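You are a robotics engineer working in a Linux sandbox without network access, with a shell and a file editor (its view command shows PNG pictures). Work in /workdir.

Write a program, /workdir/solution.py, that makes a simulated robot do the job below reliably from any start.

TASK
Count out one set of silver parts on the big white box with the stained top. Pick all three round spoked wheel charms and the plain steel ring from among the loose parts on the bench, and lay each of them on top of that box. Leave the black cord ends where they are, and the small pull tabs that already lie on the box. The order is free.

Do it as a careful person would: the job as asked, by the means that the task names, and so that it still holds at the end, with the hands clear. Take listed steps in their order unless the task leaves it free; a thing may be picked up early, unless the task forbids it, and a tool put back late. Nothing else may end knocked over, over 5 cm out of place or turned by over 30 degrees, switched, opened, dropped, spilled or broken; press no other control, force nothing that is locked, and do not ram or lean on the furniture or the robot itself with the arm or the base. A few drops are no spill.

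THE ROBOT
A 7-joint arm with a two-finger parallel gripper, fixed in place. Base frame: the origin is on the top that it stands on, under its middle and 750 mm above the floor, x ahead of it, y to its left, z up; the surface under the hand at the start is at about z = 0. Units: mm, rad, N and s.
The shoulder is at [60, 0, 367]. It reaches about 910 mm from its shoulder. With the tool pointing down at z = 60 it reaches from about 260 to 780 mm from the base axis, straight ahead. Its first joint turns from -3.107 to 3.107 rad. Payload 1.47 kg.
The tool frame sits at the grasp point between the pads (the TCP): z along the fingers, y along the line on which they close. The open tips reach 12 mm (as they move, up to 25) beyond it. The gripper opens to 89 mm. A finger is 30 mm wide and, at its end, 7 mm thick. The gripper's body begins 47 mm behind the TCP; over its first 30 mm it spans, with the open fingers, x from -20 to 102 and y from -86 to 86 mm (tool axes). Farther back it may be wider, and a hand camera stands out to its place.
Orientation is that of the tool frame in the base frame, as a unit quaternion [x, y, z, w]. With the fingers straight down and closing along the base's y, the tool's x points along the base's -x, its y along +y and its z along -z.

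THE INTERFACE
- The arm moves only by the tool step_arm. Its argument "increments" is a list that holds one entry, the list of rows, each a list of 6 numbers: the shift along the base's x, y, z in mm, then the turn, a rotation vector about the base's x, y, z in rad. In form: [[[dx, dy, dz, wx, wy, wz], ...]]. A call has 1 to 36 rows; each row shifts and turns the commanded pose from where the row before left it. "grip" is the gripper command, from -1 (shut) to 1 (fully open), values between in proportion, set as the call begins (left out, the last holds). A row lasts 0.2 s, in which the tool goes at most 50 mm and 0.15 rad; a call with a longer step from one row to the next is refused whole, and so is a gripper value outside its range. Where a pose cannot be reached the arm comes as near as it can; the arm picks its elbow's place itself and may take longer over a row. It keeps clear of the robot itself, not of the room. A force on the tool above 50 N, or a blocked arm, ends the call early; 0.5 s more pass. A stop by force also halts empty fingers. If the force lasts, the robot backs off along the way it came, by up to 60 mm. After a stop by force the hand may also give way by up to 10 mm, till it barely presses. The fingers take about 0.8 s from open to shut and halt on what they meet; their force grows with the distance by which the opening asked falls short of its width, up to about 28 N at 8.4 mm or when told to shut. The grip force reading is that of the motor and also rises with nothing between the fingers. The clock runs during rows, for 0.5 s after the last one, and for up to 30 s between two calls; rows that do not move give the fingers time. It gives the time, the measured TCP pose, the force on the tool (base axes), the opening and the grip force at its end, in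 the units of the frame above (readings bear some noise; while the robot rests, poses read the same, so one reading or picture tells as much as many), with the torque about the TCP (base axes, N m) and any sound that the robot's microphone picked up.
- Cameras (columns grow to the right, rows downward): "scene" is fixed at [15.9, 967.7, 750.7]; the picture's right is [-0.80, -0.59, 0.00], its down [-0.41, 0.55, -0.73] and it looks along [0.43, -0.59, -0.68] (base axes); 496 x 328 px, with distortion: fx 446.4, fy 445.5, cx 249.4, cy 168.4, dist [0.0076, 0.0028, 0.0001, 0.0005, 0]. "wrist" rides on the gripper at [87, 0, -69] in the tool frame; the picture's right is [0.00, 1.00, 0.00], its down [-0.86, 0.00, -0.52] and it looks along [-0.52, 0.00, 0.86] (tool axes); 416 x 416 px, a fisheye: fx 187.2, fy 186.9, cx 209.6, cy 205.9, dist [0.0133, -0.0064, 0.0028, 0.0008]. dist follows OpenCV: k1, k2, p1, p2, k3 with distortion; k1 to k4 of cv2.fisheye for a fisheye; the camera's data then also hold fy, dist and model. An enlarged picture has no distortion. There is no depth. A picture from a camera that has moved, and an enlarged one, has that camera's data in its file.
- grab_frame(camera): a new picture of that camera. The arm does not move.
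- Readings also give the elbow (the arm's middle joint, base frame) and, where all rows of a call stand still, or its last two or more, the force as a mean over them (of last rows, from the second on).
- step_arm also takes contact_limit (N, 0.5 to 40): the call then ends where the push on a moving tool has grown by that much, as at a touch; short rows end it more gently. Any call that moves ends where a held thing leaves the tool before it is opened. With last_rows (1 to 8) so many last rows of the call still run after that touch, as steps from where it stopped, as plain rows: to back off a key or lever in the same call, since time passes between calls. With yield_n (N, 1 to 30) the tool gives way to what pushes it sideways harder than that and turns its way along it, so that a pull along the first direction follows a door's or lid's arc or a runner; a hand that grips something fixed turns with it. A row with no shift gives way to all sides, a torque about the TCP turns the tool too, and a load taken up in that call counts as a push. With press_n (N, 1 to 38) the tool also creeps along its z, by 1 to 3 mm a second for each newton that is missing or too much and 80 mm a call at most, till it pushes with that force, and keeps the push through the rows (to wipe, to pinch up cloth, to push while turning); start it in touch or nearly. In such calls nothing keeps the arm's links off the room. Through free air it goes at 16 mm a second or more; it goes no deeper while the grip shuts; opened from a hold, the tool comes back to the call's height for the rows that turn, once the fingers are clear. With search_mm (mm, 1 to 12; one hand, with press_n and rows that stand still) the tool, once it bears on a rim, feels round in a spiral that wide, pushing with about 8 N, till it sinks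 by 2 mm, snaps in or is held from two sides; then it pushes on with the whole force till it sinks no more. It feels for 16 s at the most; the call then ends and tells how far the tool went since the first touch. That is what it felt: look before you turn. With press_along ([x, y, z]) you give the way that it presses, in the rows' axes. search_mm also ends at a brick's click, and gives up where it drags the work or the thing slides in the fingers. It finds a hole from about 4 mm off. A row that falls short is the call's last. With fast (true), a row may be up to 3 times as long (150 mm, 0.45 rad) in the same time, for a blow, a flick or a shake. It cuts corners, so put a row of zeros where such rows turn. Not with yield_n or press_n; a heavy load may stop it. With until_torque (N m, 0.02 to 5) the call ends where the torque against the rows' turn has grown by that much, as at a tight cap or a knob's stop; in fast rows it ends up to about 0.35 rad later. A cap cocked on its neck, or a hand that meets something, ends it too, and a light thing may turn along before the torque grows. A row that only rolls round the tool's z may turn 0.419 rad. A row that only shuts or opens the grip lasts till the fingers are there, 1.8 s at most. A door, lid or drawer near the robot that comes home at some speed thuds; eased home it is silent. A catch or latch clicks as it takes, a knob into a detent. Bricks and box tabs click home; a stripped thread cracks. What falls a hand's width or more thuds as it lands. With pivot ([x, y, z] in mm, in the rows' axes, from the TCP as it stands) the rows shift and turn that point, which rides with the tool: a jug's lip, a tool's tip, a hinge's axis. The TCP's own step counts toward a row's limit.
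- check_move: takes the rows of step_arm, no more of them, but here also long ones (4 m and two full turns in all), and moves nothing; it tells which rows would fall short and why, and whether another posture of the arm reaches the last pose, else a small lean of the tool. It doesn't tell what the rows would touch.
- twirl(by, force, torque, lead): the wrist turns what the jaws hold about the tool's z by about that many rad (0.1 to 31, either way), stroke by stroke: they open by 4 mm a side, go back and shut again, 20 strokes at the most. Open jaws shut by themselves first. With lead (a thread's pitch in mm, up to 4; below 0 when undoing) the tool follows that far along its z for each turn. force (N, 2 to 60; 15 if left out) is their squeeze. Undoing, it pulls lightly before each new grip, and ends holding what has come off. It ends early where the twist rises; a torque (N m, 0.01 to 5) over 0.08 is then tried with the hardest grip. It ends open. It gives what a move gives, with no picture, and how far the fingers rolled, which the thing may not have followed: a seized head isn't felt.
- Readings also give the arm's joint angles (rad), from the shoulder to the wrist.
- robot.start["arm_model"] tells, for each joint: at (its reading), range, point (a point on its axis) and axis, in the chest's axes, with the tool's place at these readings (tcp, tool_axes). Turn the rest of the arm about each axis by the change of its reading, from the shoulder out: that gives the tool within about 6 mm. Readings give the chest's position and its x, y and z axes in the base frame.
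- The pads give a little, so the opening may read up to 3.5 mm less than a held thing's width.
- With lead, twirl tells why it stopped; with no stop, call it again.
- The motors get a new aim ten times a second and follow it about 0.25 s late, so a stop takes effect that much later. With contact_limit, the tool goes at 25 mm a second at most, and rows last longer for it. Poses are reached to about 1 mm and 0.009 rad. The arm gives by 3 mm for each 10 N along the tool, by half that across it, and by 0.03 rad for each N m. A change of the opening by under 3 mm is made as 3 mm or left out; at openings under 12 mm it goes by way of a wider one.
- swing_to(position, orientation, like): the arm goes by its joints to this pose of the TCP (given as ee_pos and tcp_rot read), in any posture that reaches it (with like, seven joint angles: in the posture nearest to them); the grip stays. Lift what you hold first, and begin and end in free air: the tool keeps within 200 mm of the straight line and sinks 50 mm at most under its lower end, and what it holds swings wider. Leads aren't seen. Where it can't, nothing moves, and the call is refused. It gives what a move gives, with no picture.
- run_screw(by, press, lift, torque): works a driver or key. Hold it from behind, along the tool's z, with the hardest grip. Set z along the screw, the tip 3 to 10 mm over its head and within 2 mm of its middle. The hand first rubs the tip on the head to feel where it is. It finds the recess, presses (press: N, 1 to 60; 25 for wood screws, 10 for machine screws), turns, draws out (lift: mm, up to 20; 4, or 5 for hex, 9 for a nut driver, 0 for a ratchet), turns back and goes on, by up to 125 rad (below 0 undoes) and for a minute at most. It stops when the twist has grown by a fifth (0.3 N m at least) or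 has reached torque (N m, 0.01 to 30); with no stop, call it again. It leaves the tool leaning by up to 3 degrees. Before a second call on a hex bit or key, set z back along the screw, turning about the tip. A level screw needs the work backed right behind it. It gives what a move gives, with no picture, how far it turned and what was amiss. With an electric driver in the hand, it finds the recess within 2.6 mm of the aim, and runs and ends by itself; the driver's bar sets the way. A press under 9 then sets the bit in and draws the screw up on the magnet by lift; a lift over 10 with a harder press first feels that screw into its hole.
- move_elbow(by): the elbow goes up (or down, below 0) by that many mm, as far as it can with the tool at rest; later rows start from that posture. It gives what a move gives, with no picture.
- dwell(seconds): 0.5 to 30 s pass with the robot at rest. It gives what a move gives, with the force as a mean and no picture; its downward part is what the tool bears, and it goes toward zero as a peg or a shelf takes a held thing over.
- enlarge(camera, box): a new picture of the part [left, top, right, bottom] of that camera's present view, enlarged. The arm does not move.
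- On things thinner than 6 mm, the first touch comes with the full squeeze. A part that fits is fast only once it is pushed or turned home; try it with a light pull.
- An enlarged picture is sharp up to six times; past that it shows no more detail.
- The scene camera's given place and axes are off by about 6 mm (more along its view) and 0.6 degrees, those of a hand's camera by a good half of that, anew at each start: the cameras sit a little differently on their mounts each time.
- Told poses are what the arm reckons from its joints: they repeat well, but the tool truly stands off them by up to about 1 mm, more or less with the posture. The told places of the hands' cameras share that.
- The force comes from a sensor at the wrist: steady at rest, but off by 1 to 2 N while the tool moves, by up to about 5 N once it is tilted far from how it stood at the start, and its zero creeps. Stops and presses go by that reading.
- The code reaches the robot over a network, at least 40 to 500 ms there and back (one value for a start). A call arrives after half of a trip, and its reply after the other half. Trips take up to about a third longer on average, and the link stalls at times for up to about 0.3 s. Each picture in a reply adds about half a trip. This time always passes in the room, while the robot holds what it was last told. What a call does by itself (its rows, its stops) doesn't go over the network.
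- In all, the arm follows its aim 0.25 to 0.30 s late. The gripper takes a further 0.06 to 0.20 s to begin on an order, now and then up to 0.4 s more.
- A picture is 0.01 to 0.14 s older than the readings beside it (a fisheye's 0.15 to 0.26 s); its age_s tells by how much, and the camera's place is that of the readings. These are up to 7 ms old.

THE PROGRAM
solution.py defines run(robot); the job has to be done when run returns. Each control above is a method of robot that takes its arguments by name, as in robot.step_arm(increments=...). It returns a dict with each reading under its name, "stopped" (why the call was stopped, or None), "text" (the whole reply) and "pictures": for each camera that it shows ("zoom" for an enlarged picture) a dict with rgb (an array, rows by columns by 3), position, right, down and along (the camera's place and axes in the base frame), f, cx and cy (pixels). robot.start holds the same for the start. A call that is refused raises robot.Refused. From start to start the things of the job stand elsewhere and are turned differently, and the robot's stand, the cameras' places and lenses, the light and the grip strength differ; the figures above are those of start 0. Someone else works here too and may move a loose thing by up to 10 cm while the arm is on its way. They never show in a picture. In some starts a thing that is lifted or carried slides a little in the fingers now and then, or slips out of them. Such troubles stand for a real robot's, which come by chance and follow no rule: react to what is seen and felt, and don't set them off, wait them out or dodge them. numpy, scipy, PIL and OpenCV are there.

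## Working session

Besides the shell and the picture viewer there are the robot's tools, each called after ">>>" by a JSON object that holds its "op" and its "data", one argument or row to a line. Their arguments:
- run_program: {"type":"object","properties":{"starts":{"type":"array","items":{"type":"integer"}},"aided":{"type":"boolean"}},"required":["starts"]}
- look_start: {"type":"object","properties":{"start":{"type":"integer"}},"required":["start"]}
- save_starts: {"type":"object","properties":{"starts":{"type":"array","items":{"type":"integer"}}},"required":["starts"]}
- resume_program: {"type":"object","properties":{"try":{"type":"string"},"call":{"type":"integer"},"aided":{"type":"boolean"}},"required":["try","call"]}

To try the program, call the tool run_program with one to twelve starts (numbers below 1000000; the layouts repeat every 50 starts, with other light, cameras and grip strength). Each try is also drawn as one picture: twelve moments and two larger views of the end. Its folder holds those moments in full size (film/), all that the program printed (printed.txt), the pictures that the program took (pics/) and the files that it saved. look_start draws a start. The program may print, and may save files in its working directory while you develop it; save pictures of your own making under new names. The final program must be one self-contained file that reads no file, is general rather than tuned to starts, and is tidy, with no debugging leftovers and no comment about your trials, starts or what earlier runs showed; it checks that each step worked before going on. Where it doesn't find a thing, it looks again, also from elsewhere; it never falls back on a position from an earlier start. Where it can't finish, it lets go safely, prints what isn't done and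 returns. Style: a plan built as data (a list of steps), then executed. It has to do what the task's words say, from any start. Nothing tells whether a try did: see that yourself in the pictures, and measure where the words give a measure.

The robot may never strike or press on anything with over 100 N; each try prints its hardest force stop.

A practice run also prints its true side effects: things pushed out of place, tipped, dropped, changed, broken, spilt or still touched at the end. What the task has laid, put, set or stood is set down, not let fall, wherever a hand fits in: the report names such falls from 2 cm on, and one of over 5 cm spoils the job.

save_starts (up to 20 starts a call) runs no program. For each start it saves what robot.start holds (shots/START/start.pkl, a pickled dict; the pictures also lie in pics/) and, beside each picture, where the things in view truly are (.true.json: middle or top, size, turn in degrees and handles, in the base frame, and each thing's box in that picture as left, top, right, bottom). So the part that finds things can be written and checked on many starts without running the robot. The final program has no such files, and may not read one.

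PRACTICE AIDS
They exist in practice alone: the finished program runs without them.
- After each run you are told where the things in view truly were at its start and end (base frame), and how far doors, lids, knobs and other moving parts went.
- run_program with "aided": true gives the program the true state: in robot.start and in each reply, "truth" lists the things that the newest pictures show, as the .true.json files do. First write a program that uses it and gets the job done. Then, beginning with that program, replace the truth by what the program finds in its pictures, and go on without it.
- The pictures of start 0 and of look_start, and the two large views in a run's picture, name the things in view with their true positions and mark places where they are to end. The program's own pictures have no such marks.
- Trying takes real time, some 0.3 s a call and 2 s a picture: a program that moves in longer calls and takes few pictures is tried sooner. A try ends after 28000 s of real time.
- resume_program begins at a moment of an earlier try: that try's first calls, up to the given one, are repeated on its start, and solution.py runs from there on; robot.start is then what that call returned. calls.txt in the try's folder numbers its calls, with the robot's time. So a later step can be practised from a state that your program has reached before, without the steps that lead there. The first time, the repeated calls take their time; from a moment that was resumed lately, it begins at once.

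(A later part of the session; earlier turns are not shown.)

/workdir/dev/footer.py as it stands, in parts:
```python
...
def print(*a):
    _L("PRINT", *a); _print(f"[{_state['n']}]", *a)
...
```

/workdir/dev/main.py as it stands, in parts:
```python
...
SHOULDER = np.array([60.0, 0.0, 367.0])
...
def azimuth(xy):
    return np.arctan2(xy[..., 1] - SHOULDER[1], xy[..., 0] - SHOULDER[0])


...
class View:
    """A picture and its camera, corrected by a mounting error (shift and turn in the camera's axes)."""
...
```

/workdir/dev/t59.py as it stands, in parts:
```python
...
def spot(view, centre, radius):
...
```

>>> {"op": "run_program", "data": {
  "starts": [305,1055,1405,34,23,0,46,1004]
}}

```text
start 305: the program crashed; ended at 46 s after 25 calls; force stops 1, the hardest at 50 N; side effects: none; picture: runs/051_start305/film.png
truly, at the start (base frame, mm): wheel charm middle [360.0, 439.0, 2.0], turned 39.0 degrees; white counting box top top [723.0, 340.0, 90.0], turned -138.0 degrees; wheel charm middle [559.0, 504.0, 2.0], turned 96.0 degrees; wheel charm middle [230.0, 347.0, 2.0], turned -7.0 degrees; steel ring middle [313.0, 404.0, 2.0], turned 169.0 degrees; zip pull tab middle [389.0, 128.0, 14.0], turned -36.0 degrees; zip pull tab middle [414.0, 118.0, 16.0], turned -160.0 degrees; zip pull tab middle [426.0, 118.0, 15.0], turned 119.0 degrees; cord end middle [384.0, 111.0, 9.0], turned -33.0 degrees; cord end middle [395.0, 142.0, 9.0], turned -1.0 degrees; cord end middle [393.0, 154.0, 9.0], turned -9.0 degrees; cord end middle [402.0, 100.0, 9.0], turned -25.0 degrees; zip pull tab middle [423.0, 166.0, 15.0], turned 178.0 degrees; cord end middle [410.0, 129.0, 9.0], turned -80.0 degrees; cord end middle [385.0, 166.0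, 9.0], turned 7.0 degrees; cord end middle [420.0, 133.0, 9.0], turned -82.0 degrees
truly, at the end (base frame, mm): wheel charm middle [360.0, 439.0, 2.0], turned 39.0 degrees; white counting box top top [723.0, 340.0, 90.0], turned -138.0 degrees; wheel charm middle [559.0, 504.0, 2.0], turned 96.0 degrees; wheel charm middle [230.0, 347.0, 2.0], turned -7.0 degrees; steel ring middle [313.0, 404.0, 2.0], turned 169.0 degrees; red carrier bag middle [729.0, -110.0, 103.0]; cord end middle [561.0, -50.0, 9.0], turned 39.0 degrees; black handbag middle [332.0, -554.0, 55.0]; cord end middle [531.0, -36.0, 9.0], turned -26.0 degrees; cord end middle [546.0, -35.0, 9.0], turned -64.0 degrees; cord end middle [576.0, -32.0, 9.0], turned -65.0 degrees; blue tissue pack middle [378.0, -67.0, 23.0]; cord end middle [530.0, -19.0, 9.0], turned 5.0 degrees
[4.5585e+02 1.6767e+02 3.3987e+02 4.0000e-01 6.0000e-01] [ 0.3 -0.6  0.1  2.7  0.1  0.4 -0.1] [-52.0, -32.2, 641.0]
[ 4.5561e+02 -1.6731e+02  3.4019e+02 -4.0000e-01  6.0000e-01] [-0.3 -0.6 -0.1  2.7 -0.1  0.4  0.1] [-52.0, 34.3, 640.9]
[216.43 400.67 340.06   1.2    0.6 ] [ 1.  -0.6  0.3  2.7  0.3  0.4 -0.2] [-21.0, -90.0, 638.9]
[ 216.25 -400.8   339.81   -1.2     0.61] [-1.  -0.6 -0.2  2.7 -0.3  0.4  0.2] [-18.0, 92.8, 639.1]
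Traceback (most recent call last):
  File "solution.py", line 1195, in run
    job.find_box()
    ~~~~~~~~~~~~^^
  File "solution.py", line 918, in find_box
    if guess is not None and self.look_at_box(guess[:2]):
                             ~~~~~~~~~~~~~~~~^^^^^^^^^^^
  File "solution.py", line 891, in look_at_box
    self.look_from(viewpoint(xy - 150 * heading(azimuth(xy) + side), BOX_VIEW_HEIGHT, side, lean=0.3))
    ~~~~~~~~~~~~~~^^^^^^^^^^^^^^^^^^^^^^^^^^^^^^^^^^^^^^^^^^^^^^^^^^^^^^^^^^^^^^^^^^^^^^^^^^^^^^^^^^^^
  File "solution.py", line 877, in look_from
    self.arm.travel(pose)
    ~~~~~~~~~~~~~~~^^^^^^
  File "solution.py", line 796, in travel
    self.go(*map(drawn_in, arc[1:-1]), above)
    ~~~~~~~^^^^^^^^^^^^^^^^^^^^^^^^^^^^^^^^^^
  File "solution.py", line 779, in go
    raise Setback(stopped or "the hand did not get there")
<run_path>.Setback: stopped in row 7: the force on the tool passed its limit at 50 N (the readings are from after the stop); the commanded pose is now the measured one

start 1055: the program crashed; ended at 57 s after 27 calls; force stops 1, the hardest at 50 N; side effects: none; picture: runs/051_start1055/film.png
truly, at the start (base frame, mm): wheel charm middle [360.0, 439.0, 2.0], turned 39.0 degrees; white counting box top top [723.0, 340.0, 90.0], turned -138.0 degrees; wheel charm middle [230.0, 347.0, 2.0], turned -7.0 degrees; steel ring middle [313.0, 404.0, 2.0], turned 169.0 degrees; open parts carton middle [526.0, 135.0, 72.0], turned -135.0 degrees; zip pull tab middle [543.0, 37.0, 18.0], turned -86.0 degrees; zip pull tab middle [533.0, 25.0, 18.0], turned 75.0 degrees; zip pull tab middle [507.0, 52.0, 14.0], turned 52.0 degrees; zip pull tab middle [494.0, 71.0, 14.0], turned 139.0 degrees; zip pull tab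 middle [520.0, 82.0, 14.0], turned -180.0 degrees; zip pull tab middle [484.0, 49.0, 14.0], turned -150.0 degrees; zip pull tab middle [525.0, 23.0, 14.0], turned -104.0 degrees; zip pull tab middle [502.0, 93.0, 15.0], turned -24.0 degrees; zip pull tab middle [504.0, 104.0, 15.0], turned -12.0 degrees; zip pull tab middle [465.0, 63.0, 14.0], turned -175.0 degrees; cord end middle [518.0, 64.0, 9.0], turned -74.0 degrees
truly, at the end (base frame, mm): wheel charm middle [360.0, 439.0, 2.0], turned 39.0 degrees; white counting box top top [723.0, 340.0, 90.0], turned -138.0 degrees; wheel charm middle [230.0, 347.0, 2.0], turned -7.0 degrees; steel ring middle [313.0, 404.0, 2.0], turned 169.0 degrees; red carrier bag middle [729.0, -110.0, 103.0]; cord end middle [561.0, -50.0, 9.0], turned 39.0 degrees; cord end middle [576.0, -32.0, 9.0], turned -65.0 degrees; cord end middle [546.0, -35.0, 9.0], turned -64.0 degrees; cord end middle [531.0, -36.0, 9.0], turned -26.0 degrees; zip pull tab middle [549.0, -4.0, 16.0], turned 169.0 degrees; zip pull tab middle [538.0, -6.0, 14.0], turned -117.0 degrees; zip pull tab middle [533.0, 25.0, 18.0], turned 75.0 degrees; cord end middle [501.0, 3.0, 9.0], turned -131.0 degrees; blue tissue pack middle [378.0, -67.0, 23.0]; zip pull tab middle [543.0, 37.0, 18.0], turned -86.0 degrees; cord end middle [487.0, 18.0, 9.0], turned -95.0 degrees
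[4.5621e+02 1.6780e+02 3.3975e+02 4.0000e-01 6.0000e-01] [ 0.2 -0.6  0.3  2.7  0.3  0.4 -0.2] [-61.1, -6.0, 639.0]
[ 4.5608e+02 -1.6705e+02  3.3961e+02 -4.0000e-01  6.0000e-01] [-0.5 -0.6  0.1  2.7  0.1  0.4 -0.1] [-41.9, 56.1, 640.9]
[215.25 400.63 339.6    1.2    0.6 ] [ 0.8 -0.6  0.4  2.7  0.5  0.5 -0.4] [-48.9, -77.9, 632.8]
[ 216.21 -400.11  339.7    -1.19    0.6 ] [-1.1 -0.6 -0.1  2.7 -0.1  0.4  0.1] [4.0, 101.9, 640.8]
Traceback (most recent call last):
  File "solution.py", line 1195, in run
    job.find_box()
    ~~~~~~~~~~~~^^
  File "solution.py", line 918, in find_box
    if guess is not None and self.look_at_box(guess[:2]):
                             ~~~~~~~~~~~~~~~~^^^^^^^^^^^
  File "solution.py", line 891, in look_at_box
    self.look_from(viewpoint(xy - 150 * heading(azimuth(xy) + side), BOX_VIEW_HEIGHT, side, lean=0.3))
    ~~~~~~~~~~~~~~^^^^^^^^^^^^^^^^^^^^^^^^^^^^^^^^^^^^^^^^^^^^^^^^^^^^^^^^^^^^^^^^^^^^^^^^^^^^^^^^^^^^
  File "solution.py", line 877, in look_from
    self.arm.travel(pose)
    ~~~~~~~~~~~~~~~^^^^^^
  File "solution.py", line 796, in travel
    self.go(*map(drawn_in, arc[1:-1]), above)
    ~~~~~~~^^^^^^^^^^^^^^^^^^^^^^^^^^^^^^^^^^
  File "solution.py", line 779, in go
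    raise Setback(stopped or "the hand did not get there")
<run_path>.Setback: stopped in row 7: the force on the tool passed its limit at 50 N (the readings are from after the stop); the commanded pose is now the measured one

start 1405: the program crashed; ended at 39 s after 25 calls; force stops 1, the hardest at 50 N; side effects: none; picture: runs/051_start1405/film.png
truly, at the start (base frame, mm): wheel charm middle [360.0, 439.0, 2.0], turned 39.0 degrees; wheel charm middle [559.0, 504.0, 2.0], turned 96.0 degrees; wheel charm middle [230.0, 347.0, 2.0], turned -7.0 degrees; steel ring middle [313.0, 404.0, 2.0], turned 169.0 degrees; cord end middle [262.0, 446.0, 5.0], turned -95.0 degrees; cord end middle [384.0, 179.0, 9.0], turned -16.0 degrees; cord end middle [431.0, 460.0, 5.0], turned -135.0 degrees; cord end middle [397.0, 186.0, 9.0], turned -34.0 degrees; cord end middle [385.0, 166.0, 9.0], turned 7.0 degrees; cord end middle [393.0, 154.0, 9.0], turned -9.0 degrees; cord end middle [395.0, 142.0, 9.0], turned -1.0 degrees; zip pull tab middle [389.0, 128.0, 14.0], turned -36.0 degrees
truly, at the end (base frame, mm): wheel charm middle [360.0, 439.0, 2.0], turned 39.0 degrees; white counting box top top [723.0, 340.0, 90.0], turned -138.0 degrees; wheel charm middle [230.0, 347.0, 2.0], turned -7.0 degrees; steel ring middle [313.0, 404.0, 2.0], turned 169.0 degrees; red carrier bag middle [729.0, -110.0, 103.0]; cord end middle [561.0, -50.0, 9.0], turned 39.0 degrees; cord end middle [576.0, -32.0, 9.0], turned -65.0 degrees; cord end middle [546.0, -35.0, 9.0], turned -64.0 degrees; cord end middle [531.0, -36.0, 9.0], turned -26.0 degrees; zip pull tab middle [549.0, -4.0, 16.0], turned 169.0 degrees; zip pull tab middle [538.0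, -6.0, 14.0], turned -117.0 degrees; zip pull tab middle [533.0, 25.0, 18.0], turned 75.0 degrees; cord end middle [501.0, 3.0, 9.0], turned -131.0 degrees; zip pull tab middle [543.0, 37.0, 18.0], turned -86.0 degrees; cord end middle [507.0, 26.0, 9.0], turned -107.0 degrees; cord end middle [487.0, 18.0, 9.0], turned -95.0 degrees
[215.37 401.08 339.71   1.2    0.6 ] [ 0.9 -0.6  0.3  2.7  0.4  0.4 -0.3] [-26.1, -87.9, 637.9]
[4.5646e+02 1.6703e+02 3.4007e+02 4.0000e-01 6.0000e-01] [ 0.3 -0.6  0.1  2.7  0.2  0.4 -0.1] [-52.8, -25.9, 641.0]
[ 4.5609e+02 -1.6713e+02  3.3996e+02 -3.9000e-01  6.0000e-01] [-0.3 -0.6 -0.1  2.7 -0.1  0.4  0. ] [-50.0, 36.8, 641.1]
[ 215.66 -400.38  340.01   -1.2     0.6 ] [-1.  -0.6 -0.2  2.7 -0.3  0.4  0.2] [-14.1, 94.9, 639.0]
Traceback (most recent call last):
  File "solution.py", line 1195, in run
    job.find_box()
    ~~~~~~~~~~~~^^
  File "solution.py", line 918, in find_box
    if guess is not None and self.look_at_box(guess[:2]):
                             ~~~~~~~~~~~~~~~~^^^^^^^^^^^
  File "solution.py", line 891, in look_at_box
    self.look_from(viewpoint(xy - 150 * heading(azimuth(xy) + side), BOX_VIEW_HEIGHT, side, lean=0.3))
    ~~~~~~~~~~~~~~^^^^^^^^^^^^^^^^^^^^^^^^^^^^^^^^^^^^^^^^^^^^^^^^^^^^^^^^^^^^^^^^^^^^^^^^^^^^^^^^^^^^
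  File "solution.py", line 877, in look_from
    self.arm.travel(pose)
    ~~~~~~~~~~~~~~~^^^^^^
  File "solution.py", line 796, in travel
    self.go(*map(drawn_in, arc[1:-1]), above)
    ~~~~~~~^^^^^^^^^^^^^^^^^^^^^^^^^^^^^^^^^^
  File "solution.py", line 779, in go
    raise Setback(stopped or "the hand did not get there")
<run_path>.Setback: stopped in row 7: the force on the tool passed its limit at 50 N (the readings are from after the stop); the commanded pose is now the measured one

start 34: the program ran to its end; ended at 38 s after 26 calls; force stops 0; side effects: none; picture: runs/051_start34/film.png
truly, at the start (base frame, mm): wheel charm middle [344.0, 152.0, 2.0], turned 119.0 degrees; white counting box top top [751.0, -171.0, 90.0], turned 177.0 degrees; wheel charm middle [762.0, 113.0, 2.0], turned 47.0 degrees; wheel charm middle [371.0, 83.0, 2.0], turned -18.0 degrees; steel ring middle [500.0, 167.0, 2.0], turned 78.0 degrees; blue tissue pack middle [220.0, -214.0, 23.0]; cord end middle [356.0, -252.0, 9.0], turned -176.0 degrees; cord end middle [349.0, -301.0, 9.0], turned -71.0 degrees; cord end middle [357.0, -232.0, 9.0], turned -140.0 degrees; zip pull tab middle [385.0, -292.0, 16.0], turned 124.0 degrees; zip pull tab middle [395.0, -260.0, 18.0], turned 30.0 degrees; cord end middle [351.0, -217.0, 9.0], turned -64.0 degrees; cord end middle [361.0, -311.0, 9.0], turned -109.0 degrees; zip pull tab middle [376.0, -208.0, 14.0], turned 165.0 degrees; cord end middle [377.0, -240.0, 9.0], turned -152.0 degrees; cord end middle [361.0, -332.0, 9.0], turned -6.0 degrees
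truly, at the end (base frame, mm): wheel charm middle [344.0, 152.0, 2.0], turned 119.0 degrees; white counting box top top [751.0, -171.0, 90.0], turned 177.0 degrees; wheel charm middle [762.0, 113.0, 2.0], turned 47.0 degrees; wheel charm middle [371.0, 83.0, 2.0], turned -18.0 degrees; steel ring middle [500.0, 167.0, 2.0], turned 78.0 degrees; zip pull tab middle [632.0, -142.0, 91.0], turned -110.0 degrees; zip pull tab middle [657.0, -201.0, 91.0], turned -29.0 degrees; zip pull tab middle [683.0, -204.0, 91.0], turned 105.0 degrees; zip pull tab middle [548.0, -120.0, 16.0], turned 40.0 degrees; zip pull tab middle [544.0, -135.0, 16.0], turned 158.0 degrees; zip pull tab middle [544.0, -162.0, 15.0], turned -87.0 degrees; open parts carton middle [467.0, -177.0, 72.0], turned 180.0 degrees; zip pull tab middle [544.0, -144.0, 14.0], turned -101.0 degrees; white counting box middle [751.0, -171.0, 45.0], turned 177.0 degrees; cord end middle [562.0, -131.0, 9.0], turned -136.0 degrees; zip pull tab middle [538.0, -102.0, 14.0], turned 146.0 degrees
[ 216.1  -400.44  339.5    -1.2     0.6 ] [-0.8 -0.6 -0.4  2.7 -0.5  0.5  0.4] [-48.0, 77.8, 633.1]
[ 4.5577e+02 -1.6741e+02  3.4037e+02 -4.0000e-01  6.0000e-01] [-0.2 -0.6 -0.2  2.7 -0.3  0.4  0.2] [-61.0, 7.9, 638.9]
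[4.5627e+02 1.6718e+02 3.4066e+02 4.0000e-01 6.0000e-01] [ 0.4 -0.6 -0.1  2.7 -0.1  0.4  0. ] [-42.9, -52.7, 641.0]
[215.5  401.17 339.61   1.2    0.6 ] [ 1.1 -0.6  0.1  2.7  0.1  0.4 -0.1] [4.1, -102.1, 641.1]
box [ 753.04 -171.98    3.09] 36.2

start 23: the program ran to its end; ended at 39 s after 26 calls; force stops 0; side effects: none; picture: runs/051_start23/film.png
truly, at the start (base frame, mm): wheel charm middle [430.0, 7.0, 2.0], turned -110.0 degrees; white counting box top top [935.0, -14.0, 90.0], turned -138.0 degrees; wheel charm middle [736.0, 203.0, 2.0], turned 164.0 degrees; wheel charm middle [388.0, -33.0, 2.0], turned 31.0 degrees; steel ring middle [600.0, 119.0, 2.0], turned -18.0 degrees
truly, at the end (base frame, mm): wheel charm middle [430.0, 7.0, 2.0], turned -110.0 degrees; white counting box top top [935.0, -14.0, 90.0], turned -138.0 degrees; wheel charm middle [736.0, 203.0, 2.0], turned 164.0 degrees; wheel charm middle [388.0, -33.0, 2.0], turned 31.0 degrees; steel ring middle [600.0, 119.0, 2.0], turned -18.0 degrees; zip pull tab middle [829.0, -77.0, 91.0], turned -65.0 degrees; zip pull tab middle [889.0, -101.0, 91.0], turned 16.0 degrees; zip pull tab middle [910.0, -85.0, 91.0], turned 150.0 degrees; white counting box middle [935.0, -14.0, 45.0], turned -138.0 degrees; zip pull tab middle [717.0, -94.0, 14.0], turned 97.0 degrees; zip pull tab middle [700.0, -132.0, 16.0], turned 125.0 degrees; zip pull tab middle [701.0, -120.0, 9.0], turned 145.0 degrees; zip pull tab middle [731.0, -164.0, 13.0], turned 129.0 degrees; zip pull tab middle [663.0, -123.0, 11.0], turned 153.0 degrees; teardrop zip puller middle [675.0, -146.0, 14.0], turned 167.0 degrees; teardrop zip puller middle [767.0, -177.0, 11.0], turned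 -20.0 degrees
[216.11 401.09 339.6    1.2    0.6 ] [ 0.6 -0.7  0.6  2.7  0.7  0.5 -0.5] [-72.2, -64.0, 625.8]
[4.5571e+02 1.6701e+02 3.4109e+02 4.0000e-01 6.0000e-01] [ 0.  -0.6  0.4  2.7  0.5  0.5 -0.3] [-69.9, 15.9, 634.0]
[ 4.5563e+02 -1.6694e+02  3.4014e+02 -4.0000e-01  6.0000e-01] [-0.6 -0.6  0.2  2.7  0.3  0.4 -0.2] [-34.0, 75.9, 638.9]
[ 216.86 -400.9   339.16   -1.21    0.6 ] [-1.2 -0.6  0.   2.7  0.1  0.4 -0. ] [25.1, 109.0, 642.0]
box [ 9.2944e+02 -1.4520e+01  7.4000e-01] 36.7

start 0: the program ran to its end; ended at 64 s after 33 calls; force stops 0; side effects: none; picture: runs/051_start0/film.png
truly, at the start (base frame, mm): wheel charm middle [360.0, 240.0, 2.0], turned -52.0 degrees; white counting box top top [671.0, 651.0, 90.0], turned -93.0 degrees; wheel charm middle [305.0, 581.0, 2.0], turned 147.0 degrees; wheel charm middle [416.0, 304.0, 2.0], turned -37.0 degrees; steel ring middle [348.0, 578.0, 2.0], turned 59.0 degrees; zip pull tab middle [585.0, 266.0, 14.0], turned 9.0 degrees; long zip puller middle [560.0, 341.0, 17.0], turned 2.0 degrees; zip pull tab middle [609.0, 276.0, 16.0], turned -115.0 degrees; zip pull tab middle [618.0, 285.0, 15.0], turned 164.0 degrees; zip pull tab middle [574.0, 365.0, 16.0], turned -25.0 degrees; teardrop zip puller middle [611.0, 314.0, 12.0], turned 80.0 degrees; long zip puller middle [604.0, 348.0, 18.0], turned 25.0 degrees; zip pull tab middle [643.0, 283.0, 15.0], turned 39.0 degrees; zip pull tab middle [630.0, 312.0, 10.0], turned -1.0 degrees; zip pull tab middle [628.0, 334.0, 15.0], turned -33.0 degrees; small glue bottle middle [590.0, 113.0, 9.0], turned -109.0 degrees
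truly, at the end (base frame, mm): wheel charm middle [360.0, 240.0, 2.0], turned -52.0 degrees; white counting box top top [671.0, 651.0, 90.0], turned -93.0 degrees; wheel charm middle [305.0, 581.0, 2.0], turned 147.0 degrees; wheel charm middle [416.0, 304.0, 2.0], turned -37.0 degrees; steel ring middle [348.0, 578.0, 2.0], turned 59.0 degrees; zip pull tab middle [641.0, 532.0, 91.0], turned -20.0 degrees; zip pull tab middle [700.0, 557.0, 91.0], turned 61.0 degrees; zip pull tab middle [704.0, 583.0, 91.0], turned -165.0 degrees; white counting box middle [671.0, 651.0, 45.0], turned -93.0 degrees; zip pull tab middle [573.0, 441.0, 14.0], turned 142.0 degrees; cord end middle [380.0, 530.0, 5.0], turned -90.0 degrees; zip pull tab middle [613.0, 427.0, 13.0], turned -141.0 degrees; zip pull tab middle [588.0, 401.0, 16.0], turned 170.0 degrees; zip pull tab middle [580.0, 411.0, 9.0], turned -170.0 degrees; zip pull tab middle [556.0, 382.0, 11.0], turned -162.0 degrees; zip pull tab middle [633.0, 401.0, 13.0], turned 174.0 degrees
truly, parts that move: left lid clip turns from 0 (shut) to 100 (open) degrees: -0 at the start, -0 to -0 on the way, -0 at the end; right lid clip turns from 0 (shut) to 100 (open) degrees: -0 at the start, -0 to -0 on the way, -0 at the end
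[4.5564e+02 1.6759e+02 3.4013e+02 4.0000e-01 6.0000e-01] [-0.1 -0.6  0.5  2.7  0.6  0.5 -0.4] [-74.8, 31.9, 631.0]
[216.11 401.01 340.48   1.2    0.6 ] [ 0.5 -0.7  0.7  2.7  0.8  0.6 -0.6] [-95.1, -50.9, 616.0]
[ 4.5623e+02 -1.6699e+02  3.4044e+02 -4.0000e-01  6.0000e-01] [-0.7 -0.6  0.3  2.7  0.4  0.4 -0.3] [-25.9, 87.1, 638.0]
[ 215.68 -400.91  339.17   -1.2     0.6 ] [-1.3 -0.6  0.1  2.7  0.1  0.4 -0.1] [34.9, 114.0, 640.9]
box [668.02 653.93   1.52] 60.5

start 46: the program ran to its end; ended at 48 s after 26 calls; force stops 0; side effects: none; picture: runs/051_start46/film.png
truly, at the start (base frame, mm): wheel charm middle [442.0, -25.0, 2.0], turned -26.0 degrees; white counting box top top [935.0, -14.0, 90.0], turned -138.0 degrees; wheel charm middle [436.0, -114.0, 2.0], turned 25.0 degrees; wheel charm middle [693.0, 118.0, 2.0], turned -132.0 degrees; steel ring middle [783.0, 171.0, 2.0], turned -90.0 degrees; small glue bottle middle [497.0, -338.0, 9.0], turned -154.0 degrees; zip pull tab middle [602.0, -226.0, 14.0], turned -36.0 degrees; zip pull tab middle [626.0, -235.0, 16.0], turned -160.0 degrees; long zip puller middle [638.0, -155.0, 17.0], turned -43.0 degrees; blue tissue pack middle [590.0, -420.0, 23.0]; zip pull tab middle [654.0, -185.0, 16.0], turned -35.0 degrees; teardrop zip puller middle [654.0, -210.0, 12.0], turned 35.0 degrees; zip pull tab middle [666.0, -225.0, 10.0], turned -46.0 degrees; zip pull tab middle [664.0, -147.0, 16.0], turned -70.0 degrees; long zip puller middle [674.0, -181.0, 18.0], turned -20.0 degrees; zip pull tab middle [680.0, -208.0, 15.0], turned -78.0 degrees
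truly, at the end (base frame, mm): wheel charm middle [442.0, -25.0, 2.0], turned -26.0 degrees; white counting box top top [935.0, -14.0, 90.0], turned -138.0 degrees; wheel charm middle [436.0, -114.0, 2.0], turned 25.0 degrees; wheel charm middle [693.0, 118.0, 2.0], turned -132.0 degrees; steel ring middle [783.0, 171.0, 2.0], turned -90.0 degrees; zip pull tab middle [829.0, -77.0, 91.0], turned -65.0 degrees; zip pull tab middle [889.0, -101.0, 91.0], turned 16.0 degrees; zip pull tab middle [910.0, -85.0, 91.0], turned 150.0 degrees; white counting box middle [935.0, -14.0, 45.0], turned -138.0 degrees; zip pull tab middle [717.0, -94.0, 14.0], turned 97.0 degrees; zip pull tab middle [755.0, -122.0, 16.0], turned 85.0 degrees; zip pull tab middle [735.0, -115.0, 14.0], turned -169.0 degrees; zip pull tab middle [763.0, -135.0, 16.0], turned -157.0 degrees; zip pull tab middle [736.0, -131.0, 13.0], turned 174.0 degrees; zip pull tab middle [783.0, -154.0, 15.0], turned -42.0 degrees; zip pull tab middle [700.0, -132.0, 16.0], turned 125.0 degrees
[ 4.5564e+02 -1.6736e+02  3.3923e+02 -4.0000e-01  6.0000e-01] [-0.2 -0.6 -0.2  2.7 -0.3  0.4  0.2] [-61.1, 7.9, 638.8]
[ 216.53 -400.95  340.62   -1.2     0.59] [-0.8 -0.6 -0.4  2.7 -0.5  0.5  0.4] [-45.1, 78.8, 634.0]
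[4.5550e+02 1.6780e+02 3.4051e+02 4.0000e-01 6.0000e-01] [ 0.4 -0.6 -0.   2.7 -0.1  0.4  0. ] [-45.1, -51.0, 641.1]
[215.68 400.78 339.64   1.2    0.6 ] [ 1.1 -0.6  0.1  2.7  0.1  0.4 -0.1] [0.9, -101.0, 641.0]
box [ 9.3912e+02 -1.1500e+01  7.4000e-01] 44.6

start 1004: the program ran to its end; ended at 58 s after 37 calls; force stops 0; side effects: none; picture: runs/051_start1004/film.png
truly, at the start (base frame, mm): wheel charm middle [447.0, 404.0, 2.0], turned -164.0 degrees; white counting box top top [671.0, 651.0, 90.0], turned -93.0 degrees; wheel charm middle [346.0, 455.0, 2.0], turned 33.0 degrees; wheel charm middle [421.0, 269.0, 2.0], turned -126.0 degrees; steel ring middle [332.0, 357.0, 2.0], turned 35.0 degrees; zip pull tab middle [593.0, 331.0, 16.0], turned 10.0 degrees; zip pull tab middle [609.0, 276.0, 16.0], turned -115.0 degrees; long zip puller middle [604.0, 348.0, 18.0], turned 25.0 degrees; long zip puller middle [608.0, 363.0, 14.0], turned -62.0 degrees; zip pull tab middle [588.0, 401.0, 16.0], turned 170.0 degrees; zip pull tab middle [643.0, 283.0, 15.0], turned 39.0 degrees; zip pull tab middle [641.0, 350.0, 16.0], turned 32.0 degrees; open parts carton middle [677.0, 367.0, 72.0], turned -90.0 degrees; zip pull tab middle [573.0, 441.0, 14.0], turned 142.0 degrees; small glue bottle middle [590.0, 113.0, 9.0], turned -109.0 degrees; zip pull tab middle [633.0, 401.0, 13.0], turned 174.0 degrees
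truly, at the end (base frame, mm): wheel charm middle [447.0, 404.0, 2.0], turned -164.0 degrees; white counting box top top [671.0, 651.0, 90.0], turned -93.0 degrees; wheel charm middle [346.0, 455.0, 2.0], turned 33.0 degrees; wheel charm middle [421.0, 269.0, 2.0], turned -126.0 degrees; steel ring middle [332.0, 357.0, 2.0], turned 35.0 degrees; zip pull tab middle [641.0, 532.0, 91.0], turned -20.0 degrees; zip pull tab middle [700.0, 557.0, 91.0], turned 61.0 degrees; zip pull tab middle [704.0, 583.0, 91.0], turned -165.0 degrees; white counting box middle [671.0, 651.0, 45.0], turned -93.0 degrees; zip pull tab middle [573.0, 441.0, 14.0], turned 142.0 degrees; zip pull tab middle [620.0, 448.0, 16.0], turned 130.0 degrees; zip pull tab middle [602.0, 438.0, 14.0], turned -124.0 degrees; cord end middle [380.0, 530.0, 5.0], turned -90.0 degrees; zip pull tab middle [635.0, 444.0, 16.0], turned -112.0 degrees; zip pull tab middle [613.0, 427.0, 13.0], turned -141.0 degrees; zip pull tab middle [588.0, 401.0, 16.0], turned 170.0 degrees
truly, parts that move: left lid clip turns from 0 (shut) to 100 (open) degrees: -0 at the start, -0 to -0 on the way, -0 at the end; right lid clip turns from 0 (shut) to 100 (open) degrees: -0 at the start, -0 to -0 on the way, -0 at the end
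[4.5626e+02 1.6711e+02 3.3991e+02 4.1000e-01 6.0000e-01] [-0.1 -0.6  0.5  2.7  0.6  0.5 -0.5] [-76.0, 38.9, 629.0]
[215.6  401.41 339.8    1.2    0.6 ] [ 0.5 -0.7  0.7  2.7  0.9  0.6 -0.6] [-103.0, -47.1, 611.8]
[ 4.5585e+02 -1.6680e+02  3.4018e+02 -4.0000e-01  6.0000e-01] [ 0.1 -0.6 -0.5  2.7 -0.6  0.5  0.5] [-76.1, -38.9, 629.0]
[ 215.62 -400.53  340.37   -1.2     0.6 ] [-0.5 -0.7 -0.7  2.7 -0.9  0.6  0.6] [-99.1, 49.1, 614.0]
box [669.97 653.82   1.51] 56.4
```

```bash
cd /workdir/dev; cat > t60.py <<'E'
from t59 import *
def job(f):
    v=View(pic(f),mask_hand=True)
    return f,spot(v,SHOULDER[:2],1100),v.place
if __name__=='__main__':
    np.set_printoptions(precision=2,suppress=True,linewidth=170)
    fs=[]
    for r in sorted(glob.glob('../runs/051_*')): fs+=sorted(glob.glob(r+'/pics/*wrist.png'))[1:5]
    with Pool(2) as p: R=p.map(job,fs)
    for f,(s,xy,parts,second),pos in R: print(f.split('/')[2],f[-13:-10],round(float(azimuth(pos)),1),round(s,2),xy,parts,round(second,2))
E
python3 t60.py; python3 - <<'E'
import cv2,numpy as np,glob
fs=sorted(glob.glob('../runs/051_start305/pics/*wrist.png'))[1:5]+sorted(glob.glob('../runs/051_start0/pics/*wrist.png'))[1:5]
ims=[cv2.imread(f) for f in fs]
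cv2.imwrite('m1.png',np.vstack([np.hstack(ims[k:k+4]) for k in (0,4)]))
E
```

```text
051_start0 005 0.4 0.6 [670. 694.] [0.6 1.7 1. ] 0.2
051_start0 009 1.2 0.84 [664. 658.] [0.84 2.74 1.  ] 0.27
051_start0 013 -0.4 0.4 [ 904. -572.] [0.46 1.73 0.88] 0.25
051_start0 016 -1.2 0.53 [ 310. -650.] [0.59 0.96 0.93] 0.28
051_start1004 005 0.4 0.59 [676. 688.] [0.59 1.61 1.  ] 0.25
051_start1004 008 1.2 0.81 [664. 652.] [0.81 2.7  1.  ] 0.3
051_start1004 015 -0.4 0.42 [ 898. -566.] [0.45 2.02 0.94] 0.32
051_start1004 018 -1.2 0.47 [ 292. -650.] [0.47 1.17 0.99] 0.25
051_start1055 007 0.4 0.79 [730. 346.] [0.79 2.57 1.  ] 0.26
051_start1055 011 -0.4 0.49 [ 904. -452.] [0.49 1.64 1.  ] 0.47
051_start1055 015 1.2 0.46 [730. 352.] [0.59 2.47 0.78] 0.17
051_start1055 019 -1.2 0.69 [  82. -764.] [0.69 1.97 1.  ] 0.51
051_start1405 005 1.2 0.44 [730. 346.] [0.6  2.43 0.73] 0.16
051_start1405 008 0.4 0.78 [730. 346.] [0.78 2.54 1.  ] 0.25
051_start1405 012 -0.4 0.5 [ 946. -410.] [0.5  1.11 1.  ] 0.47
051_start1405 015 -1.2 0.69 [  82. -764.] [0.7  1.94 0.99] 0.53
051_start23 005 1.2 0.06 [286. 556.] [0.27 0.23 0.95] 0.04
051_start23 008 0.4 0.88 [928.  -8.] [0.88 2.81 1.  ] 0.41
051_start23 012 -0.4 0.67 [946.  10.] [0.67 1.85 1.  ] 0.17
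051_start23 016 -1.2 0.25 [ 298. -962.] [0.3  2.08 0.85] 0.23
051_start305 005 0.4 0.81 [730. 352.] [0.81 2.68 1.  ] 0.24
051_start305 008 -0.4 0.5 [ 706. -656.] [0.5  1.01 1.  ] 0.5
051_start305 012 1.2 0.47 [730. 346.] [0.63 2.41 0.75] 0.15
051_start305 016 -1.2 0.7 [  88. -764.] [0.71 1.96 0.98] 0.54
051_start34 005 -1.2 0.43 [  76. -722.] [0.43 1.66 1.  ] 0.43
051_start34 008 -0.4 0.6 [ 754. -176.] [0.6  2.65 1.  ] 0.25
051_start34 012 0.4 0.53 [ 760. -164.] [0.62 2.66 0.86] 0.21
051_start34 016 1.2 0.16 [454. 526.] [0.25 0.63 1.  ] 0.12
051_start46 005 -0.4 0.69 [964.  10.] [0.69 1.96 1.  ] 0.16
051_start46 009 -1.2 0.26 [ 298. -962.] [0.29 1.98 0.9 ] 0.21
051_start46 013 0.4 0.93 [940.  -8.] [0.93 2.77 1.  ] 0.3
051_start46 016 1.2 0.06 [412. 508.] [0.15 0.43 1.  ] 0.04
```

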